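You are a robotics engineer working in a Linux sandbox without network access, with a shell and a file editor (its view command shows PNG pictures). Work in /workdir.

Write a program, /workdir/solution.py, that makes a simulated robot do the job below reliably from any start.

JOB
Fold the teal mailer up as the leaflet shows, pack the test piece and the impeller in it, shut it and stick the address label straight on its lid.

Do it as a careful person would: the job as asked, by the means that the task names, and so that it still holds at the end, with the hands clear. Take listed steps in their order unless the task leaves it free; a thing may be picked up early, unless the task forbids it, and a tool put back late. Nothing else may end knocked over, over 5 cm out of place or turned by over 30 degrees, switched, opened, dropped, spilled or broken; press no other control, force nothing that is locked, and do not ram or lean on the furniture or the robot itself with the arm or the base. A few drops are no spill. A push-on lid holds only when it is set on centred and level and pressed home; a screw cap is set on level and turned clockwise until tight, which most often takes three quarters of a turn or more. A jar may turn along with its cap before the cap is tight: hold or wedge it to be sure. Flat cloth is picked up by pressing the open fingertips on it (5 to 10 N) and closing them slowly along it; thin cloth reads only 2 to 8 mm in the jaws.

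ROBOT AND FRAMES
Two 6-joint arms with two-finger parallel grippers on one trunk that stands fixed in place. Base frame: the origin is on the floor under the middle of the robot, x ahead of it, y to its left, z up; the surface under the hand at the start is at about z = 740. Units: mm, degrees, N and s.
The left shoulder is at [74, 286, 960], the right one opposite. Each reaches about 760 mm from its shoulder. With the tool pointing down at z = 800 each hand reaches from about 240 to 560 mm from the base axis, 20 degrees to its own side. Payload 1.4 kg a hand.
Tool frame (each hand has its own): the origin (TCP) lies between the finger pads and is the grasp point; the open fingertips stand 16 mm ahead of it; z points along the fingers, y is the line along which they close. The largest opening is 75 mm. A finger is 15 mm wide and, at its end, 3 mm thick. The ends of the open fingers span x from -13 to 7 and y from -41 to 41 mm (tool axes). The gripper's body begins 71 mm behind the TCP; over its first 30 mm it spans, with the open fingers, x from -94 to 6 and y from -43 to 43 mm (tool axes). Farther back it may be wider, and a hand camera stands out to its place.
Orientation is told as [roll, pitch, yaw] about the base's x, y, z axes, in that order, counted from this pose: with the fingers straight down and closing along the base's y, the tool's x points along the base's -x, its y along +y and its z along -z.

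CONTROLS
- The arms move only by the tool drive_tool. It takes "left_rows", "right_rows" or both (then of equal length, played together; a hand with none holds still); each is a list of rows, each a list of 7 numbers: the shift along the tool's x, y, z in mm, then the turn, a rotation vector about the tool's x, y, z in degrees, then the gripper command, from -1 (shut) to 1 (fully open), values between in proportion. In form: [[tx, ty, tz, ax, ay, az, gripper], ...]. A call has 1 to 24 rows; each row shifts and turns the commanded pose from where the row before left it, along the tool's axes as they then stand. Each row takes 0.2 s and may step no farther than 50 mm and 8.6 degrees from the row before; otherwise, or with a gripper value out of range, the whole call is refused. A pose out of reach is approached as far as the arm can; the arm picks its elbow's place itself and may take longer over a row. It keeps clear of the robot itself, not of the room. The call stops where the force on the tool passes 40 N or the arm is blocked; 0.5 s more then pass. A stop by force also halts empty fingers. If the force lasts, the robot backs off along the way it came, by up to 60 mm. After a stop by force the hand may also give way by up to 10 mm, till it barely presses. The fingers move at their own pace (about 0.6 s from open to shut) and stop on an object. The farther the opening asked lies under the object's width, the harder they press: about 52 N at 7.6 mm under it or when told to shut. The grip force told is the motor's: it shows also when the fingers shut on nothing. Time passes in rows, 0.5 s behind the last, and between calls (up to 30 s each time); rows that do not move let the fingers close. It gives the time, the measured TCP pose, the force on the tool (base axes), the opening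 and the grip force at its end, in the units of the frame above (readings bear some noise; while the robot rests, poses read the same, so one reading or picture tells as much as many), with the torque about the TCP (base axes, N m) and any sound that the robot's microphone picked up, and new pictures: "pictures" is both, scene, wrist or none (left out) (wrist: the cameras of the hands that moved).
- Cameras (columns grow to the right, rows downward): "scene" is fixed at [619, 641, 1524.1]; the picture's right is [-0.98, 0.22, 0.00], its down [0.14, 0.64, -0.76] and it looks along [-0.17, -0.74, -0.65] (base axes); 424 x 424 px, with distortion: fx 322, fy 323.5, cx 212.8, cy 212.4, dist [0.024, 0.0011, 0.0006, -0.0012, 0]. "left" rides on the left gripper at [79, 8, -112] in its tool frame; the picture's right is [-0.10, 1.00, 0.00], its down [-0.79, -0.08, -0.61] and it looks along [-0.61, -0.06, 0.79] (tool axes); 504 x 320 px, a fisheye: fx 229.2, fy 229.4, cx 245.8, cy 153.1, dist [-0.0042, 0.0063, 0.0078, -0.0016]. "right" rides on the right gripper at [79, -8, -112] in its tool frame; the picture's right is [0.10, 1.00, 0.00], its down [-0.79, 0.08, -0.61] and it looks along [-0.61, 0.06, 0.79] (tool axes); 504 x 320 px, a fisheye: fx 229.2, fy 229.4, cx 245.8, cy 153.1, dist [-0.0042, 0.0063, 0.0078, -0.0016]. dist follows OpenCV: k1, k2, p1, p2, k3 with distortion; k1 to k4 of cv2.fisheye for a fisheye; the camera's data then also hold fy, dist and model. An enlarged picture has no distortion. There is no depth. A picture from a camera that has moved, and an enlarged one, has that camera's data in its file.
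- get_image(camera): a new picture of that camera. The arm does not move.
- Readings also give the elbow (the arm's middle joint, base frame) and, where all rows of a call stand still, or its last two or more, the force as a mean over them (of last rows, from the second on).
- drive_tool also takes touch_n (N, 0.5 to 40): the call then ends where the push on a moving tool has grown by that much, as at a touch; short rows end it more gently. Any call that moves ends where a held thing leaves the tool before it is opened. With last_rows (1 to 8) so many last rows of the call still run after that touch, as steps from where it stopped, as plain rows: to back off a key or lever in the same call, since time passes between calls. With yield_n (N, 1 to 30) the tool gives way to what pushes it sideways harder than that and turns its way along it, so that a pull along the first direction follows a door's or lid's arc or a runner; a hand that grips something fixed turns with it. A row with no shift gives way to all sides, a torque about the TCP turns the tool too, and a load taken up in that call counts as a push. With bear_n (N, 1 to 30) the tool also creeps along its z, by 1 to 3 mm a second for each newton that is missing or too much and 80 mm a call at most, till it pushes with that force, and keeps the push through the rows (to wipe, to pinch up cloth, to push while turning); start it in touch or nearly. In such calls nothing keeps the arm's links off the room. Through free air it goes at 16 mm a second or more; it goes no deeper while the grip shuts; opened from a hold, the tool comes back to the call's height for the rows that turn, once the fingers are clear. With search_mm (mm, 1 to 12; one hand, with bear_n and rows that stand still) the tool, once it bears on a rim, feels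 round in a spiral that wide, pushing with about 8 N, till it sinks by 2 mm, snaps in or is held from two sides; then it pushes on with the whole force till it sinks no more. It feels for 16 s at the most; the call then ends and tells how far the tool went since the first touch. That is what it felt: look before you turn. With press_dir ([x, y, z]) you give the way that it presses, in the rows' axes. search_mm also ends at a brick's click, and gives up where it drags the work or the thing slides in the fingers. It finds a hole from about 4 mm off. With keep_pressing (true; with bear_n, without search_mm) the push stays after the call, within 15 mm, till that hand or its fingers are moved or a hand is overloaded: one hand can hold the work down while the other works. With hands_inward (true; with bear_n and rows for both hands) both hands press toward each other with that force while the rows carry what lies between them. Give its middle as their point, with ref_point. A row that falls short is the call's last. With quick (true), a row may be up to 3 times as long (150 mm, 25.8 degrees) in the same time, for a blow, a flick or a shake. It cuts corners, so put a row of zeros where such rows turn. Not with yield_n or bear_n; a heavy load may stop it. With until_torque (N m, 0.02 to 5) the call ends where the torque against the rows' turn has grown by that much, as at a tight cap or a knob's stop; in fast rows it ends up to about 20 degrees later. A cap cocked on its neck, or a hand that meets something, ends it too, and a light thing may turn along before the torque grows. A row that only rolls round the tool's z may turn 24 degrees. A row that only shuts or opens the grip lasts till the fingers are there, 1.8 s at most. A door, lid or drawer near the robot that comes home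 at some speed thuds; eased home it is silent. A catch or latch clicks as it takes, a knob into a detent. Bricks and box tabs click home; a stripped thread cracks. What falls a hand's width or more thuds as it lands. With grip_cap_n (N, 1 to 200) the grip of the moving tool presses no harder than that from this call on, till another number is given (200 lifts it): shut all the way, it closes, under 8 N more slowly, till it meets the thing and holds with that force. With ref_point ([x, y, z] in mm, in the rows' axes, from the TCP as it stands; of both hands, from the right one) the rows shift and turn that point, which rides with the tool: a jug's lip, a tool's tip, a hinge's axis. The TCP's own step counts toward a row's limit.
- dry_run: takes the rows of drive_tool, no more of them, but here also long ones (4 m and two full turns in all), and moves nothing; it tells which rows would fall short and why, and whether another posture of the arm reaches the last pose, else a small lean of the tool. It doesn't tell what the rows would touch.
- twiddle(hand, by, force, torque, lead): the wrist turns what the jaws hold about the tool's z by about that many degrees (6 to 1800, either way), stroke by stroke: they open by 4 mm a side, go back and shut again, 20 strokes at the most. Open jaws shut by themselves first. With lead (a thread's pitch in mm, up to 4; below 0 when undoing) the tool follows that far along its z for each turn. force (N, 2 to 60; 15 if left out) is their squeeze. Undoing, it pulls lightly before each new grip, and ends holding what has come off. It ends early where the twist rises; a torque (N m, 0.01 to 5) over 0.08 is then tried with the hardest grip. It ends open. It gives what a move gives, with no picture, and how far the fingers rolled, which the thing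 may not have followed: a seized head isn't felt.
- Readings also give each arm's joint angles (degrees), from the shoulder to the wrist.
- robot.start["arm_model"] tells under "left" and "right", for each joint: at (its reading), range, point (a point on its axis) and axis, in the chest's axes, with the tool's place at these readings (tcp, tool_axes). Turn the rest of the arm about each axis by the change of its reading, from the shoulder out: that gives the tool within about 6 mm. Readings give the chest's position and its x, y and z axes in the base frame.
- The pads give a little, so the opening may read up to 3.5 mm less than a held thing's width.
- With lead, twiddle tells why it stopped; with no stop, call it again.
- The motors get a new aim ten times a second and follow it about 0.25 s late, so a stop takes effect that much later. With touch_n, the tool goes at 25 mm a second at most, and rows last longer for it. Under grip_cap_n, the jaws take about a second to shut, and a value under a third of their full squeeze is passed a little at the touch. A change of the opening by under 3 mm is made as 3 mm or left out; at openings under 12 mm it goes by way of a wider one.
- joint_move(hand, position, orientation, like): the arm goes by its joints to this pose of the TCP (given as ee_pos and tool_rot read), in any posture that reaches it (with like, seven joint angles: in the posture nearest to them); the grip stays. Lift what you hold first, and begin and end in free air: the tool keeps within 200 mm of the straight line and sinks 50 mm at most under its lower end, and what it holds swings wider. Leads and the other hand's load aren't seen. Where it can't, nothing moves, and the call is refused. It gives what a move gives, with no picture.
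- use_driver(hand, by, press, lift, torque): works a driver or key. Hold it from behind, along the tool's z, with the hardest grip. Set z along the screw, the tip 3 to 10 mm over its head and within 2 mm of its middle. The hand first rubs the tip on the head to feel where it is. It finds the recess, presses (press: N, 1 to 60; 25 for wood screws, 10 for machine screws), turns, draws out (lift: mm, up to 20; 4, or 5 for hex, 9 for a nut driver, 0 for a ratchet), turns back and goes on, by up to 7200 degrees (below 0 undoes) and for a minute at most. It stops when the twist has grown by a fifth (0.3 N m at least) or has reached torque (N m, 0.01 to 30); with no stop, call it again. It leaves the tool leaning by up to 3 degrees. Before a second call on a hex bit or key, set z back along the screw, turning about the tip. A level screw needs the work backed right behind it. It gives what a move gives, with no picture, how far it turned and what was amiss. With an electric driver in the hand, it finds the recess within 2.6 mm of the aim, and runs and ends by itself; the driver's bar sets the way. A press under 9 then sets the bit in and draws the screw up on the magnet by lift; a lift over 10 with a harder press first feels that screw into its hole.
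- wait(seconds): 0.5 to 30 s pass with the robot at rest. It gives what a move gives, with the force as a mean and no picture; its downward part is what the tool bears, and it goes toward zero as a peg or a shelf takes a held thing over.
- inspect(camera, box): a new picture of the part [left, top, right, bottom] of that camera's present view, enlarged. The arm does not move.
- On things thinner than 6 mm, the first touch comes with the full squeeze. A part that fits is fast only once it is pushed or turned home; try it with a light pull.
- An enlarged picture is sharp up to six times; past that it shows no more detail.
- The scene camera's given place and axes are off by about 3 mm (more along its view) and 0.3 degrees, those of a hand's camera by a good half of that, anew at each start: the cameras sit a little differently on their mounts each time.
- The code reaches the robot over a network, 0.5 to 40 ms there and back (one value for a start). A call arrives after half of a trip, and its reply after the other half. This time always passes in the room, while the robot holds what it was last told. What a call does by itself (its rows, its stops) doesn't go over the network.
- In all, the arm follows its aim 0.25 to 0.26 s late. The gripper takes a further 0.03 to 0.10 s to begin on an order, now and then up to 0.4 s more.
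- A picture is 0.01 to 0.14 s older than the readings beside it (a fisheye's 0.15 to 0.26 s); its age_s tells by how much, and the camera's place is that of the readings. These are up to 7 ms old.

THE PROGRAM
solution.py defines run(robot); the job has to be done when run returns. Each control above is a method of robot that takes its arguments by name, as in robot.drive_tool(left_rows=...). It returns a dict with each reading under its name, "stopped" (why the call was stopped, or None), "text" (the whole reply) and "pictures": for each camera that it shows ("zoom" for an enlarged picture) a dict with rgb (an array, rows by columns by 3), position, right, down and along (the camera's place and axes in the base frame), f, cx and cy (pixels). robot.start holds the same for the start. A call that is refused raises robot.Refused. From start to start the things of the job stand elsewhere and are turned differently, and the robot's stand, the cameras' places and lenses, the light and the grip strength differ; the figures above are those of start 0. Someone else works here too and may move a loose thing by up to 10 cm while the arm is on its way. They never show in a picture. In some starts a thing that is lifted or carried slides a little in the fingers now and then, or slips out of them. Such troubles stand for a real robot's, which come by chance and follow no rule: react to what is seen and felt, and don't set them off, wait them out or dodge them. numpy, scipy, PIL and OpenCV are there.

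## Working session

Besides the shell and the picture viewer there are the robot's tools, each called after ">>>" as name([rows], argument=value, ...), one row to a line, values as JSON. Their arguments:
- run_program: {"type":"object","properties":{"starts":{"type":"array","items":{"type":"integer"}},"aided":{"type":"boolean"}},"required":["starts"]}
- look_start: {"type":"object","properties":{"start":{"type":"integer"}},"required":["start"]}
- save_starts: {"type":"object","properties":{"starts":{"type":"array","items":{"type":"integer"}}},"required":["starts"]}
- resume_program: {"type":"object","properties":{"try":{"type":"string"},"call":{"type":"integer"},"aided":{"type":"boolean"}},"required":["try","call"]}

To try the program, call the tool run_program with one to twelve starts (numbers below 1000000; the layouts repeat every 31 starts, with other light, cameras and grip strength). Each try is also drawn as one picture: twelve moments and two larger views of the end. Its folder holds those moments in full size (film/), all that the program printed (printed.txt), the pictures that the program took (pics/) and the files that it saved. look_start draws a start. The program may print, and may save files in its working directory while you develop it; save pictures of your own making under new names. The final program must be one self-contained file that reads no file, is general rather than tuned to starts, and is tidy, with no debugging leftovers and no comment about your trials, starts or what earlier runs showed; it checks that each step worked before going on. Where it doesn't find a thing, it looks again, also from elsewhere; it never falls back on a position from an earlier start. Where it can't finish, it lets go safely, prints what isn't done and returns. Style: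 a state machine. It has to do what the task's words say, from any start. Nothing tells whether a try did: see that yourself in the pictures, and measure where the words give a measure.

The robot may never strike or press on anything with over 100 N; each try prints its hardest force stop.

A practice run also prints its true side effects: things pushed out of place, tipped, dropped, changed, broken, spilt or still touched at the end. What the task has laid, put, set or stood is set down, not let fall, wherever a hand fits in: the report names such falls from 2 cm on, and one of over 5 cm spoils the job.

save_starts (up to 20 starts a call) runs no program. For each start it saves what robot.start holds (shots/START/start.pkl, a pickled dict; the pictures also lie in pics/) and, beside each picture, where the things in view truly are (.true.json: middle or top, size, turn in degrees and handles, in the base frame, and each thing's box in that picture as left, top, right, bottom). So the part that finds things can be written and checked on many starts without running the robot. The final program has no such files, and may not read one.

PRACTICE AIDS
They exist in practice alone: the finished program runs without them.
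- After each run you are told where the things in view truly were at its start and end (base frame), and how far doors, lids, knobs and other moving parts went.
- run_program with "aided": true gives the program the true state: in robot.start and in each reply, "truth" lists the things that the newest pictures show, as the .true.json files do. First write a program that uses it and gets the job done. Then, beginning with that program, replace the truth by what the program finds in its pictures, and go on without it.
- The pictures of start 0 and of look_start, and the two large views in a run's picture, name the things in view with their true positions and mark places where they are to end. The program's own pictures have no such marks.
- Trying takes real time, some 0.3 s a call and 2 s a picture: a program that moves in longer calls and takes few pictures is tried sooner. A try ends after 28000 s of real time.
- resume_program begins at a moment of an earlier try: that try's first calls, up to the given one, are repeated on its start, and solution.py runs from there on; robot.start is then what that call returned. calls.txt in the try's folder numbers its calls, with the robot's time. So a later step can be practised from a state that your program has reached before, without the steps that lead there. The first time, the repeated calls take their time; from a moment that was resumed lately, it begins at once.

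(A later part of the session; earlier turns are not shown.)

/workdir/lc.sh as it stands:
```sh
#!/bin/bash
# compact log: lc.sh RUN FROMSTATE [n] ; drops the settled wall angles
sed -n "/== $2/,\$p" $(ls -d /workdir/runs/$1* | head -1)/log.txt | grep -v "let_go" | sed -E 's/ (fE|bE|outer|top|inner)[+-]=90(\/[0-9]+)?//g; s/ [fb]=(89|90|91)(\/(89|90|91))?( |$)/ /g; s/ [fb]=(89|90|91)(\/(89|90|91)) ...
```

>>> resume_program(try="089_start65", call=112, aided=true)

```text
start 65: the program ran to its end; ended at 395 s after 94 calls; force stops 1, the hardest at 40 N; side effects: none; picture: runs/092_start65/film.png
truly, at the start (base frame, mm): teal mailer middle [544.0, -1.0, 741.0], turned 51.0 degrees; test piece middle [538.0, 310.0, 749.0], turned 69.0 degrees; teal mailer inside top [541.0, 1.0, 743.0], turned 51.0 degrees; impeller middle [651.0, 234.0, 749.0], turned 14.0 degrees; address label middle [353.0, -389.0, 815.0], turned -91.0 degrees; teal mailer left inner wall middle [422.0, -152.0, 741.0], turned to 0.0 degrees (shut 90.0, open 0.0); teal mailer left wall top middle [444.0, -126.0, 741.0], turned to 0.0 degrees (shut 90.0, open 0.0); teal mailer left back ear middle [404.0, -36.0, 741.0], turned to 0.0 degrees (shut 90.0, open 0.0); teal mailer left outer wall middle [465.0, -98.0, 741.0], turned to -0.0 degrees (shut 90.0, open 0.0); teal mailer left lid wing middle [342.0, 27.0, 741.0], turned to 0.0 degrees (shut 90.0, open 0.0); label feeder middle [391.0, -389.0, 777.0], turned -91.0 degrees; teal mailer left front ear middle [539.0, -145.0, 741.0], turned to -0.0 degrees (shut 90.0, open 0.0); teal mailer back wall middle [476.0, 54.0, 741.0], turned to -0.0 degrees (shut 90.0, open 0.0); teal mailer lid middle [409.0,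 108.0, 741.0], turned to -0.0 degrees (shut 90.0, open 0.0); teal mailer tuck flap middle [344.0, 161.0, 741.0], turned to -0.0 degrees (shut 90.0, open 0.0); teal mailer front wall middle [612.0, -57.0, 741.0], turned to 0.0 degrees (shut 90.0, open 0.0)
truly, at the end (base frame, mm): teal mailer middle [422.0, 107.0, 741.0], turned 178.0 degrees; test piece middle [551.0, 376.0, 749.0], turned 99.0 degrees; teal mailer inside top [422.0, 103.0, 743.0], turned 178.0 degrees; impeller middle [430.0, 433.0, 749.0], turned 28.0 degrees; address label middle [353.0, -389.0, 815.0], turned -91.0 degrees; teal mailer tuck flap middle [414.0, -150.0, 742.0], turned to 0.0 degrees (shut 90.0, open 0.0); teal mailer lid middle [416.0, -67.0, 742.0], turned to -0.0 degrees (shut 90.0, open 0.0); teal mailer right lid wing middle [311.0, -64.0, 742.0], turned to 1.2 degrees (shut 90.0, open 0.0); teal mailer back wall middle [419.0, 19.0, 742.0], turned to 0.0 degrees (shut 90.0, open 0.0); teal mailer left lid wing middle [522.0, -71.0, 742.0], turned to 0.2 degrees (shut 90.0, open 0.0); teal mailer right back ear middle [304.0, 24.0, 742.0], turned to 0.3 degrees (shut 90.0, open 0.0); teal mailer front wall middle [425.0, 195.0, 742.0], turned to 0.2 degrees (shut 90.0, open 0.0); teal mailer left outer wall middle [547.0, 103.0, 742.0], turned to 0.0 degrees (shut 90.0, open 0.0); teal mailer left back ear middle [534.0, 17.0, 742.0], turned to 0.2 degrees (shut 90.0, open 0.0); label feeder middle [391.0, -389.0, 777.0], turned -91.0 degrees; teal mailer right outer wall middle [297.0, 111.0, 742.0], turned to 0.0 degrees (shut 90.0, open 0.0)
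truly, parts that move: teal mailer left inner wall turns from 90 (shut) to 0 (open) degrees: 0 at the start, 0 to 0 on the way, 0 at the end; teal mailer left wall top turns from 90 (shut) to 0 (open) degrees: 0 at the start, 0 to 0 on the way, 0 at the end; teal mailer left back ear turns from 90 (shut) to 0 (open) degrees: 0 at the start, 0 to 0.2 on the way, 0.2 at the end; teal mailer left outer wall turns from 90 (shut) to 0 (open) degrees: -0 at the start, -0 to -0 on the way, 0 at the end; teal mailer left lid wing turns from 90 (shut) to 0 (open) degrees: 0 at the start, 0 to 0.2 on the way, 0.2 at the end; teal mailer left front ear turns from 90 (shut) to 0 (open) degrees: -0 at the start, -0 to 0.1 on the way, 0.1 at the end; teal mailer back wall turns from 90 (shut) to 0 (open) degrees: -0 at the start, -0.2 to -0 on the way, 0 at the end; teal mailer lid turns from 90 (shut) to 0 (open) degrees: -0 at the start, -0 to 0.2 on the way, -0 at the end
Trying to lay the flat mailer out: stopped in row 22 (left hand): the force on the tool passed its limit at 40 N
```

```bash
cd /workdir; W=120 ./lc.sh 092_start65 park 60 | grep -vE "lay_out:|put:"
```

```text
== park
drag:1250 l tip [313. 117.7 58.9] err [1.3 3.6 -4.1] push [-1.1 0.9 2.2] gap 0.0
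seek impeller [742.5 232.5 740. ] err [-4.5 4.5] yaw 0 14.0
drag:1250 l tip [228. 278.6 63.2] err [-0.3 1.8 0.2] push [-0. -0.2 0.1] gap 0.0
seek test piece [460. 352.5 740. ] err [-5. 4.5] yaw -21 69.0
pick:1186 l tip [217.8 289. 53.1] err [-3.5 3.6 -1.9] push [0.2 -0.3 0.5] gap 50.9
drag:1250 l tip [292.1 66.2 60.3] err [-1.9 1.8 -2.7] push [-0.6 1.1 1.2] gap 0.0
seek impeller [695. 265. 740.] err [-1. 7.] yaw 0 7.0
pick:1186 l tip [293. 56.9 37.2] err [-8.1 9.2 -17.8] push [-0. 0.3 2.3] gap 50.9
end cpu 12 box 544,-1,51 err -1.4,1.9,0.0 
== lay_out
fit [10, 11] seen 0.88 box 544,-1,51 err -1.6,2.3,-0.1 
STOP stopped in row 22 (left hand): the force on the tool passed its limit at 40 N (the reading
regain play
stopped at {'left': array([25.7, 28.9, 124.1, 2.9, 91.4, 4.1]), 'right': array([28.2, 44.5, 95.9, 38.2, 88.7, 38.1])}
end cpu 3 box 522,46,92 err 20.4,-44.7,-41.1 
PRINT Trying to lay the flat mailer out: stopped in row 22 (left hand): the force on the tool passed its limit at 40 N
== lay_out
fit [12, 13] seen 0.97 box 520,44,93 err -1.8,2.5,-0.0 
fit [14, 15] seen 0.97 box 503,82,156 err -1.8,2.7,0.0 
fit [16, 17] seen 0.95 box 456,99,171 err -2.1,2.3,-0.4 
fit [18, 19] seen 0.94 box 436,104,175 err -2.3,3.0,-0.0 
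fit [20, 21] seen 0.97 box 422,107,178 err -2.3,2.8,0.2 
end cpu 16 box 422,107,178 err -2.3,2.8,0.2 
== take_front
```

```bash
cd /workdir; python3 mk.py 'inject=bend_back#2!,roll#2!,raise_side#5!,fold_flap#4!,shut#2!'
```

```text
2294 lines
```

>>> run_program(starts=[97,104], aided=true)

```text
start 97: the program ran to its end; ended at 1435 s after 645 calls; force stops 0; side effects: none; picture: runs/093_start97/film.png
truly, at the start (base frame, mm): teal mailer middle [378.0, -60.0, 741.0], turned -115.0 degrees; test piece middle [211.0, 80.0, 749.0], turned -151.0 degrees; teal mailer inside top [382.0, -62.0, 743.0], turned -115.0 degrees; impeller middle [397.0, 356.0, 749.0], turned 45.0 degrees; address label middle [232.0, -335.0, 815.0], turned -112.0 degrees; teal mailer right outer wall middle [325.0, -173.0, 741.0], turned to -0.0 degrees (shut 90.0, open 0.0); teal mailer right front ear middle [251.0, -127.0, 741.0], turned to -0.0 degrees (shut 90.0, open 0.0); teal mailer right wall top middle [310.0, -205.0, 741.0], turned to 0.0 degrees (shut 90.0, open 0.0); teal mailer right inner wall middle [295.0, -236.0, 741.0], turned to 0.0 degrees (shut 90.0, open 0.0); teal mailer front wall middle [299.0, -23.0, 741.0], turned to 0.0 degrees (shut 90.0, open 0.0); teal mailer right back ear middle [407.0, -201.0, 741.0], turned to 0.0 degrees (shut 90.0, open 0.0); teal mailer back wall middle [458.0, -98.0, 741.0], turned to -0.0 degrees (shut 90.0, open 0.0); teal mailer left front ear middle [349.0, 81.0, 741.0], turned to -0.0 degrees (shut 90.0, open 0.0); label feeder middle [267.0, -349.0, 777.0], turned -112.0 degrees; teal mailer right lid wing middle [491.0, -230.0, 741.0], turned to 0.0 degrees (shut 90.0, open 0.0); teal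 mailer left outer wall middle [432.0, 53.0, 741.0], turned to -0.0 degrees (shut 90.0, open 0.0)
truly, at the end (base frame, mm): teal mailer middle [497.0, -181.0, 741.0], turned -147.0 degrees; test piece middle [469.0, -185.0, 752.0], turned 33.0 degrees; teal mailer inside top [499.0, -185.0, 743.0], turned -147.0 degrees; impeller middle [522.0, -140.0, 752.0], turned -10.0 degrees; address label middle [232.0, -335.0, 815.0], turned -112.0 degrees; label feeder middle [267.0, -349.0, 777.0], turned -112.0 degrees; teal mailer right lid wing middle [436.0, -229.0, 839.0], turned to 102.8 degrees (shut 90.0, open 0.0); teal mailer right wall top middle [421.0, -231.0, 805.0], turned to 81.2 degrees (shut 90.0, open 0.0); teal mailer right outer wall middle [418.0, -232.0, 773.0], turned to 89.6 degrees (shut 90.0, open 0.0); teal mailer right inner wall middle [424.0, -228.0, 775.0], turned to 98.1 degrees (shut 90.0, open 0.0); teal mailer tuck flap middle [480.0, -155.0, 900.0], turned to 51.8 degrees (shut 90.0, open 0.0); teal mailer lid middle [511.0, -203.0, 851.0], turned to 31.2 degrees (shut 90.0, open 0.0); teal mailer back wall middle [527.0, -228.0, 773.0], turned to 91.0 degrees (shut 90.0, open 0.0); teal mailer front wall middle [466.0, -134.0, 773.0], turned to 89.6 degrees (shut 90.0, open 0.0); teal mailer left lid wing middle [566.0, -144.0, 839.0], turned to 100.5 degrees (shut 90.0, open 0.0); teal mailer left wall top middle [572.0, -132.0, 805.0], turned to 81.5 degrees (shut 90.0, open 0.0)
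truly, parts that move: teal mailer right outer wall turns from 90 (shut) to 0 (open) degrees: -0 at the start, -0 to 90.6 on the way, 89.6 at the end; teal mailer right front ear turns from 90 (shut) to 0 (open) degrees: -0 at the start, -0 to 171.3 on the way, 89.5 at the end; teal mailer right wall top turns from 90 (shut) to 0 (open) degrees: 0 at the start, 0 to 82.7 on the way, 81.2 at the end; teal mailer right inner wall turns from 90 (shut) to 0 (open) degrees: 0 at the start, 0 to 111.1 on the way, 98.1 at the end; teal mailer front wall turns from 90 (shut) to 0 (open) degrees: 0 at the start, 0 to 93.5 on the way, 89.6 at the end; teal mailer right back ear turns from 90 (shut) to 0 (open) degrees: 0 at the start, -53.9 to 172 on the way, 89.5 at the end; teal mailer back wall turns from 90 (shut) to 0 (open) degrees: -0 at the start, -0 to 155.5 on the way, 91 at the end; teal mailer left front ear turns from 90 (shut) to 0 (open) degrees: -0 at the start, -0 to 172 on the way, 89.8 at the end
Trying to fold the back wall up: injected bend_back#2!
Trying to roll the right wall: injected roll#2!
Trying to roll the left wall: injected raise_side#5!
Trying to turn the flap in: injected fold_flap#4!
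Trying to turn the wings in: the left wall is not in the jaws
Trying to turn the wings in: the left wall is not in the jaws
Trying to turn the wings in: the left wall is not in the jaws
Trying to turn the wings in: the left hand cannot reach [557.  -5. 765.]
Trying to turn the wings in: the left hand cannot reach [546. -21. 765.]
Trying to turn the wings in: the left wall is not in the jaws
Not done: turn the wings in, turn the flap in, shut the lid, turn the mailer, peel the label off, bring the label over the lid, lay the label on the lid, press the label on straight

start 104: the program ran to its end; ended at 1333 s after 627 calls; force stops 3, the hardest at 50 N; side effects: none; picture: runs/093_start104/film.png
truly, at the start (base frame, mm): teal mailer middle [487.0, 111.0, 741.0], turned -74.0 degrees; test piece middle [302.0, 181.0, 749.0], turned 76.0 degrees; teal mailer inside top [491.0, 112.0, 743.0], turned -74.0 degrees; impeller middle [450.0, 425.0, 749.0], turned 102.0 degrees; address label middle [437.0, -255.0, 815.0], turned -125.0 degrees; teal mailer right front ear middle [435.0, -23.0, 741.0], turned to -0.0 degrees (shut 90.0, open 0.0); teal mailer front wall middle [403.0, 88.0, 741.0], turned to 0.0 degrees (shut 90.0, open 0.0); teal mailer left front ear middle [373.0, 199.0, 741.0], turned to -0.0 degrees (shut 90.0, open 0.0); teal mailer left inner wall middle [435.0, 298.0, 741.0], turned to 0.0 degrees (shut 90.0, open 0.0); teal mailer left wall top middle [444.0, 265.0, 741.0], turned to 0.0 degrees (shut 90.0, open 0.0); teal mailer left outer wall middle [454.0, 232.0, 741.0], turned to -0.0 degrees (shut 90.0, open 0.0); teal mailer right outer wall middle [521.0, -9.0, 741.0], turned to -0.0 degrees (shut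 90.0, open 0.0); teal mailer right wall top middle [530.0, -43.0, 741.0], turned to 0.0 degrees (shut 90.0, open 0.0); teal mailer right inner wall middle [539.0, -76.0, 741.0], turned to 0.0 degrees (shut 90.0, open 0.0); label feeder middle [468.0, -277.0, 777.0], turned -125.0 degrees; teal mailer left back ear middle [540.0, 245.0, 741.0], turned to 0.0 degrees (shut 90.0, open 0.0)
truly, at the end (base frame, mm): teal mailer middle [480.0, 123.0, 741.0], turned -34.0 degrees; test piece middle [547.0, 441.0, 749.0], turned -164.0 degrees; teal mailer inside top [482.0, 126.0, 743.0], turned -34.0 degrees; impeller middle [426.0, 500.0, 749.0], turned 92.0 degrees; address label middle [351.0, -388.0, 740.0], turned -4.0 degrees; label feeder middle [464.0, -286.0, 777.0], turned -120.0 degrees; teal mailer left lid wing middle [448.0, 255.0, 852.0], turned to -42.0 degrees (shut 90.0, open 0.0); teal mailer left inner wall middle [318.0, 230.0, 743.0], turned to 1.3 degrees (shut 90.0, open 0.0); teal mailer left wall top middle [346.0, 211.0, 742.0], turned to 0.9 degrees (shut 90.0, open 0.0); teal mailer left back ear middle [412.0, 217.0, 773.0], turned to 43.3 degrees (shut 90.0, open 0.0)
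truly, parts that move: teal mailer right front ear turns from 90 (shut) to 0 (open) degrees: -0 at the start, -0 to 170.3 on the way, 96.1 at the end; teal mailer front wall turns from 90 (shut) to 0 (open) degrees: 0 at the start, -0.2 to 93.3 on the way, 15.2 at the end; teal mailer left front ear turns from 90 (shut) to 0 (open) degrees: -0 at the start, -0 to 171.4 on the way, 76.9 at the end; teal mailer left inner wall turns from 90 (shut) to 0 (open) degrees: 0 at the start, 0 to 3.9 on the way, 1.3 at the end; teal mailer left wall top turns from 90 (shut) to 0 (open) degrees: 0 at the start, 0 to 8.7 on the way, 0.9 at the end; teal mailer left outer wall turns from 90 (shut) to 0 (open) degrees: -0 at the start, -5.3 to 20.4 on the way, 0.2 at the end; teal mailer right outer wall turns from 90 (shut) to 0 (open) degrees: -0 at the start, -0 to 111.9 on the way, 49.6 at the end; teal mailer right wall top turns from 90 (shut) to 0 (open) degrees: 0 at the start, -13.1 to 46.7 on the way, 13.5 at the end
Trying to move the parts out of the way: the impeller is not in the jaws
Trying to lay the flat mailer out: stopped in row 16 (right hand): the force on the tool passed its limit at 40 N
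Trying to fold the back wall up: injected bend_back#2!
Trying to roll the right wall: injected roll#2!
Trying to roll the right wall: the mailer is not as it should be
Trying to hold the front wall upright: stopped in row 16 (right hand): the arm was blocked; the commanded pose is now the measured one
Trying to hold the front wall upright: stopped in row 2 (right hand): the arm was blocked; the commanded pose is now the measured one
Trying to hold the front wall upright: stopped in row 21 (right hand): the arm was blocked (hand on something outside); the commanded pose is now the measured one
Trying to hold the front wall upright: stopped in row 4 (right hand): the arm was blocked; the commanded pose is now the measured one
Trying to hold the front wall upright: stopped in row 9 (right hand): the force on the tool passed its limit at 50 N
Trying to hold the front wall upright: stopped in row 10 (right hand): the force on the tool passed its limit at 48 N
Not done: hold the front wall upright, turn the left ears in, hold the left ears, turn the right ears in, roll the right wall, hold the right wall, roll the left wall, bring the mailer near, pack the test piece, pack the impeller, turn the wings in, turn the flap in, shut the lid, turn the mailer, peel the label off, bring the label over the lid, lay the label on the lid, press the label on straight
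```

```bash
cd /workdir && ls runs | tail -5 && wc -l fin/*.py && cat fin/y_run.py
```

```text
090_start65
091_start65
092_start65
093_start104
093_start97
   219 fin/a_geo.py
   115 fin/b_card.py
   177 fin/c_vis.py
    85 fin/c_x_find.py
   336 fin/d_mot.py
    84 fin/e_cal.py
   346 fin/h_job.py
   131 fin/i_crease.py
   277 fin/j_sides.py
   161 fin/k_lid.py
   153 fin/l_label.py
    64 fin/y_run.py
  2148 total
# ------------------------------------------------------- the state machine

# After a snag both hands let go and the state is tried again, or its fallback once the mailer has been looked over.
# A holder that still has the mailer may keep it; then the work goes on from retry.
Step = collections.namedtuple('Step', 'aim fallback holder retry', defaults=[None] * 3)

STATES = {
    ('calibrate',): Step('calibrate on the flat mailer'),
    ('find_things',): Step('find the parts and the label'),
    ('park',): Step('move the parts out of the way'),
    ('lay_out',): Step('lay the flat mailer out'),
    ('take_front',): Step('take the front wall', ('lay_out',)),
    ('crease_back',): Step('fold the back wall up', ('take_front',), 'left'),
    ('bring_round',): Step('fold the front wall up', ('take_front',)),
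    ('take',): Step('hold the front wall upright', ('take',)),
    ('fold_ears', -1): Step('turn the left ears in', ('take',), 'right'),
    ('clasp',): Step('hold the left ears', ('take',), 'right', ('fold_ears', -1)),
    ('fold_ears', 1): Step('turn the right ears in', ('take',), 'left'),
    ('close_side', 1): Step('roll the right wall', ('take',), 'left', ('fold_ears', 1)),
    ('hand_over',): Step('hold the right wall', ('hand_over',)),
    ('close_side', -1): Step('roll the left wall', ('hand_over',), 'right'),
    ('bring_near',): Step('bring the mailer near', ('hand_over',)),
    ('pack', 'test piece'): Step('pack the test piece'),
    ('pack', 'impeller'): Step('pack the impeller'),
    ('fold_wings',): Step('turn the wings in', ('fold_wings',)),
    ('fold_flap',): Step('turn the flap in', ('fold_wings',), 'right'),
    ('shut',): Step('shut the lid', ('fold_wings',)),
    ('turn',): Step('turn the mailer', ('turn',)),
    ('peel',): Step('peel the label off'),
    ('aim_label',): Step('bring the label over the lid', ('peel',)),
    ('stick',): Step('lay the label on the lid', ('smooth',)),
    ('smooth',): Step('press the label on straight'),
}


def machine(job, state):
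    order, snags, unsure = list(STATES), collections.Counter(), False
    following = dict(zip(order, order[1:]))
    while state and snags[state] < 6:
        step, ways = STATES[state], {hand: arm.way for hand, arm in job.arms.items()}
        try:
            if unsure:
                job.rethink()
                unsure = False
            state = getattr(job, state[0])(*state[1:]) or following.get(state)
        except (Snag, ValueError, ArithmeticError, cv2.error) as snag:
            print(f'Trying to {step.aim}: {snag}')
            snags[state] += 1
            if step.holder and snags[state] % 2 and job.holds(step.holder):
                job.let_go(OTHER[step.holder])
                with contextlib.suppress(Snag):
                    job.go({step.holder: [ways[step.holder].but()]})
                state = step.retry or state
            else:
                job.let_go(*SIDE)
                if snags[state] < 6:
                    state, unsure = step.fallback or state, bool(step.fallback)
    job.finish()
    if state:
        print('Not done:', ', '.join(STATES[left].aim for left in order[order.index(state):]))


def run(robot):
    machine(Job(robot), ('calibrate',))
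```

```bash
cd /workdir && cat fin/j_sides.py
```

```text
# ------------------------------------------------- the job: ears and sides

# For each ear: its end of the floor, and rows of its angle with the tool's heading, pitch and roll there.
EARS = {'back ear': (1, [(10, 76, 27, 92), (60, 54, 28, 105), (90, 38, 33, 135), (105, 38, 38, 165),
                         (120, 44, 44, 195), (135, 52, 49, 222), (165, 48, 50, 238)]),
        'front ear': (-1, [(-15, 72, 30, 95), (15, 64, 31, 95), (75, 62, 33, 105), (105, 66, 37, 158),
                           (135, 86, 38, 167), (154, 98, 39, 168)])}


def wall_grip(m, angle, down=0, torque=0):
    """The right hand holding the front wall at that angle, leaning away from the left side."""
    (c, s), (cl, sl) = cs(angle), cs(32)
    up = np.array([0, -c, s])
    return Way(m.point(*[38, -56.5, 1.5] + 28 * up), m.axes @ frame(-sl * EX - cl * up, cl * EX - sl * up),
               force=-down * EZ, torque=-torque * m.axes[:, 0])


def astride(m, side, pitch, lean):
    """Tool axes that point inward at pitch and lean toward the lid, with the jaws across that side's crease."""
    (c, s), (cl, sl) = cs(pitch), cs(lean)
    inward = np.array([-side * c, 0, -s])
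    return m.axes @ frame(cl * inward + sl * EY, sl * inward - cl * EY)


def tilted(m, side, tilt, up=0):
    """The mailer standing on its crease at that side, with the other side lifted."""
    return m.but(roll=side * tilt, z=TABLE + 93.3 * cs(tilt)[1] + up)


def side_grip(m, side, down=0, outward=0):
    """A hand holding the ear tips or the finished wall at that side."""
    return Way(m.point(side * 90, -3, 14), astride(m, side, 90, 25), force=m.axes @ [-side * outward, 0, -down])


def side_wall(side, *angles):
    return {panel + SIGN[side]: angle for panel, angle in zip(('outer', 'top', 'inner'), angles)}


def side_rests(side):
    """The shapes in which a side that is not locked comes to rest."""
    return [side_wall(side, *angles) for angles in ((0, 0, 0), (22, 0, 0), (50, 5, 4), (50, 55, 62), (90, 80, 100))]


def rests(panel, *angles):
    return [{panel: angle} for angle in angles]


def ear_rests(side):
    return [rests(ear + SIGN[side], -30, 0, 45, 90) for ear in EARS]


class Folding(Creasing):
    """Turns the ears in and rolls the side walls over them; locked holds the sides that have clicked home."""

    locked = ()

    def rethink(self):
        """With both hands free, find out how the mailer lies and how far its panels have sprung back."""
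        for hand in SIDE:
            self.aside(hand)
        target = self.mailer.point(0, 30, 40)
        views = [self.view('scene', target, 380)]
        views += [self.look(hand, target, -45 * SIDE[hand], 55, 380) for hand in SIDE]
        loose = [rests('back', 0, 25, 50, 70, 88), rests('front', 0, 15, 30, 50, 70, 90)] * (not self.locked)
        for side in set(HAND) - set(self.locked):
            loose += [side_rests(side), *ear_rests(side)]
        if not loose:
            loose = [rests('lid', 0, 25, 54, 70, 90), rests('flap', 0, 16, 55, 100),
                     rests('wing+', 0, 50, 100), rests('wing-', 0, 50, 100)]
        self.views, cost = views, overlap(self.mailer, views)
        for turns in ((0, 30, 60, 90, -30), (0,), (0,)):
            self.mailer = min((fit(self.mailer.but(yaw=self.mailer['yaw'] + turn), views, dict(x=40, y=40, yaw=15))[0]
                               for turn in turns), key=cost)
            self.reconsider(*loose)
        self.mailer, _, seen = fit(self.mailer, views, dict(PLACE, **{name: 8 for group in loose for name in group[0]}))
        if seen < 0.3:
            raise Snag('the mailer is not as it should be')

    def survey(self, side, **sigma):
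        """Measure the mailer with the camera of the free hand at that side."""
        m = self.mailer
        self.face(HAND[side], m.point(20 * side, 10, 50), m['yaw'] + 90 + 50 * side, 45, 300)
        self.measure(dict(PLACE, **sigma), HAND[side], 'scene')

    def take(self):
        """The right hand stands the front wall up and moves the mailer to its place."""
        if self.locked:
            return 'hand_over',
        self.aside('left')
        self.survey(1, front=8, back=6, lid=3, flap=3)
        m, goal = self.mailer, self.folding_place()
        way = wall_grip(m, m['front'])
        self.travel('right', way.back(85, 36))
        self.go({'right': [way.back(40), way, *way.jaws(0)]})
        self.holds_card('right', 'front wall')
        self.go({'right': [*(wall_grip(m, angle, 12, 0.0065 * (angle - m['front']))
                             for angle in np.linspace(m['front'], 84, 5)[1:]),
                           wall_grip(goal, 84, 3, 0.2), wall_grip(goal, 84, 12, 0.2)]})
        self.suppose(x=goal['x'], y=goal['y'], yaw=goal['yaw'], front=84)

    def fold_ear(self, side, ear):
        """Push an ear round with the shut fingers, so far that it springs back to square."""
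        m, hand, name, (end, rows) = self.mailer, HAND[side], ear + SIGN[side], EARS[ear]
        angles, *aims = zip(*rows)

        def at(angle, load=1.0, radius=43):
            R, t = m.but(**{name: angle}).frames()[name]
            aim = m.aimed(side, *(np.interp(angle, angles, values) for values in aims))
            return Way(R @ [side * (90 + radius), end * 76.5, -3.5] + t, aim,
                       force=load * crease_moment(angle, 58) * 850 / radius * R[:, 2])

        behind = at(min(m[name], 0) - 22 - 7 * end, radius=52)
        self.travel(hand, behind.back(42, 0))
        self.go({hand: [behind, *map(at, np.linspace(0, angles[-1], 12))]}, step=14, turn=7)
        self.wait(2)
        self.go({hand: [at(angles[-1] - 6).free(), at(angles[-1]).back(105)]})
        self.suppose(**{name: 90})

    def fold_ears(self, side):
        for _ in range(3):
            sigma = {ear + SIGN[side]: 10 for ear in EARS if self.mailer[ear + SIGN[side]] < 65}
            self.survey(side, front=5, back=5, lid=3, flap=3, **sigma)
            self.reconsider(side_rests(side), *ear_rests(side))
            ears = [ear for ear in EARS if self.mailer[ear + SIGN[side]] < 65]
            if not ears or self.mailer['outer' + SIGN[side]] > 35:
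                return
            for ear in ears:
                self.fold_ear(side, ear)
        raise Snag(f'the {HAND[side]} ears do not stay in')

    def pull_upright(self):
        """The left hand pulls the back wall upright by its ear."""
        m = self.mailer

        def at(angle, pull=0):
            turn = rot(EX, angle - 90)
            arm = turn @ [-89, -38.5, 34.5]
            return Way(m.point(*arm + [0, 56.5, 1.5]), m.axes @ turn @ m.axes.T @ astride(m, -1, 90, 41),
                       force=pull * m.axes @ unit(np.cross(EX, arm)))

        way = at(m['back'])
        self.travel('left', way.back(65, 34))
        self.go({'left': [way.back(20), way, *way.jaws(0)], 'right': [wall_grip(m, 90, 10, 0.23)]})
        self.holds_card('left', 'back ear')
        self.go({'left': [*(at(angle, 3) for angle in np.linspace(m['back'], 93, 5)[1:]), at(93, 5)]}, step=7)
        self.go({'left': [at(90), *at(90).jaws(26, 2), at(90).back(60)]})
        self.suppose(front=90)

    def clasp(self):
        """The left hand takes the tips of both left ears, which holds the front and the back wall up."""
        self.survey(-1, front=4, back=6, lid=3, flap=3)
        self.pull_upright()
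        self.survey(-1, front=4, back=6, lid=3, flap=3)
        m = self.mailer
        way = side_grip(m, -1)
        first = way.free(m.axes @ [0, -0.73, -0.79] * (m['back'] - 91), 30)
        self.travel('left', first.back(90, 30))
        self.go({'left': [first.back(25), first]})
        self.go({'left': first.jaws(0, 6)}, grip_cap_n=7)
        self.holds_card('left', 'pair of ears')
        self.go({'left': [way.but(force=m.axes @ [0, -0.3, -0.95] * pull) for pull in (3, 6)]}, step=4)
        self.go({'left': [*self.arms['left'].way.jaws(0), side_grip(m, -1, 5)]}, grip_cap_n=200)
        way = wall_grip(m, 90)
        self.go({'right': [way, *way.jaws(30, 2), way.back(70)]})
        self.suppose(back=90)

    def raise_side(self, side):
        """The holding hand tilts the mailer, so that a finger gets under the side and can stand it up."""
        m, hand, holder = self.mailer, HAND[side], HAND[-side]

        def at(angle, radius, pitch, tilt=0, under=3):
            (c, s), push = cs(angle), crease_moment(angle - tilt, 117) * 1000 / radius
            crease = tilted(m, -side, tilt).point(side * 93.3, 0, 1.5)
            return Way(crease + m.axes @ [side * (radius * c + under * s), 0, radius * s - under * c],
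                       astride(m, side, pitch, 30), force=m.axes @ [-side * push * s, 0, push * c])

        def held(tilt, up):
            return side_grip(tilted(m, -side, tilt, up), -side)

        self.travel(hand, at(24, 175, 30, 24, 10).free(gap=0))
        self.go({holder: [side_grip(m, -side, 2), held(8, 2), held(24, 3)]})
        self.go({hand: [at(24, 150, 28, 24, 24), at(24, 98, 26, 24, 18)]}, step=25)
        self.go({hand: [at(32, 95, 26, 22), at(42, 90, 26, 13), at(52, 86, 28, 4), at(62, 85, 26), at(74, 85, 22), at(88, 88, 22)],
                 holder: [held(22, 3), held(13, 2), held(4, 1), *(side_grip(m, -side, 8, pull) for pull in (0, 1, 2))]}, step=12)
        self.suppose(**side_wall(side, 88, 5, 4))

    def roll(self, side, again):
        """One finger keeps the outer wall up while the other turns the inner wall over and down."""
        m, hand, holder = self.mailer, HAND[side], HAND[-side]

        def at(pitch, gap, z, push, down, x=96, y=0, lean=30, upper=False):
            return Way(m.point(side * x, y, z), astride(m, side, pitch, lean), gap, m.axes @ [-side * push, 0, -down],
                       finger(astride(m, side, 22, 30), EZ if upper else -EZ, gap))

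        def held(outward):
            return side_grip(m, -side, 8, outward)

        if again:
            self.travel(hand, at(24, 48, 45, 0, 0, x=190))
            self.go({hand: [at(24, 48, 30, 0, 0, x=145), at(22, 48, 36, 2, 0, x=124), at(22, 48, 44, 3, 0, x=108)]}, step=12)
        else:
            self.go({hand: [at(22, gap, 90, 2, 0, x=97, upper=True) for gap in (12, 24, 36, 48, 48)]})
        self.go({hand: [at(22, 48, 47, 4, 0), at(35, 48, 46, 4.5, 1), at(60, 48, 44, 4, 2, y=-4),
                        at(90, 48, 40, 2, 3, y=-12, lean=26), at(90, 42, 36, 1, 4, y=-12, lean=24),
                        *(at(90, gap, z, 0, 5, y=-z / 3, lean=22) for gap, z in ((37, 30), (33, 21), (29, 14), (20, 14)))],
                 holder: [held(pull) for pull in (4, 4, 4, 2, 0)]}, turn=7)
        # A hard pinch scrapes the tabs over the floor to their slots; a lighter one slides down and takes them in.
        way = Way(m.point(side * 90, -4, 14), astride(m, side, 90, 22))
        along = way.R[:, 2]
        self.go({hand: way.jaws(11, 2) + way.jaws(0, 4)})
        self.go({hand: way.jaws(0)}, grip_cap_n=12)
        with contextlib.suppress(Snag):
            for depth, push in ((2, 12), (5, 19), (8, 25)):
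                if 'click' not in self.heard and self.arms[hand].tip()[2] > TABLE + 6:
                    self.go({hand: [way.but(depth * along, force=push * along)] * 2}, step=4)
        self.go({hand: [way, *way.jaws(30), way.back(80)]}, grip_cap_n=200)
        self.suppose(**side_wall(side, 90, 80, 100))

    def seat(self, side):
        """Press on the wall's top till its tabs click into the floor."""
        m, hand = self.mailer, HAND[side]
        way = max((Way(m.point(side * 88, 0, 66), m.aimed(side, *aim)) for aim in ((20, 75, 90), (40, 75, 270))),
                  key=self.arms[hand].ease)
        self.travel(hand, way.free(40 * EZ, 0))
        self.go({hand: [way.free(5 * EZ)]})
        with contextlib.suppress(Snag):
            for push in (8, 14, 20, 26):
                if 'click' not in self.heard and self.arms[hand].tip()[2] > way.tip[2] - 8:
                    self.go({hand: [way.but(force=push * unit(way.R[:, 2] - 0.5 * EZ))]})
        self.go({hand: [way, way.free(45 * EZ)]})

    def close_side(self, side):
        if side in self.locked:
            return
        self.heard, outer = '', 'outer' + SIGN[side]
        self.survey(side, front=3, back=4, lid=3, flap=3)
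        self.reconsider(side_rests(side))
        again = self.mailer[outer] > 35
        if not again:
            self.raise_side(side)
            self.measure(dict(x=4, y=4, yaw=2, back=3, **{outer: 4}), HAND[side], 'scene')
            if self.rather(side_wall(side, 10, 0, 0), side_wall(side, 15, 60, 10)):
                raise Snag('the side has not come up')
        try:
            for attempt in range(4):
                self.roll(side, again or attempt > 0)
                if 'click' not in self.heard:
                    self.survey(side, back=3, lid=3)
                    if not self.rather(side_wall(side, 50, 55, 62)):
                        self.seat(side)
                if 'click' in self.heard:
                    return
                self.suppose(**side_wall(side, 50, 55, 62))
        finally:
            if 'click' in self.heard:
                self.locked += side,
                self.suppose(**side_wall(side, 90, 90, 90))
        raise Snag(f'the {HAND[side]} wall does not click home')

    def take_wall(self, side):
        hand, way = HAND[side], side_grip(self.mailer, side)
        self.travel(hand, way.back(90, 30))
        self.go({hand: [way.back(25), way, *way.jaws(0, 2), side_grip(self.mailer, side, 6)]})
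        if not 4 < self.arms[hand].opening < 16:
            raise Snag(f'the {hand} wall is not in the jaws')

    def hand_over(self):
        """The right hand takes the finished wall, and the left one lets go."""
        self.take_wall(1)
        if self.holds('left'):
            self.release('left')

    def release(self, hand):
        way = self.arms[hand].way.free()
        self.go({hand: [way, *way.jaws(30, 2), way.back(85)]})
```

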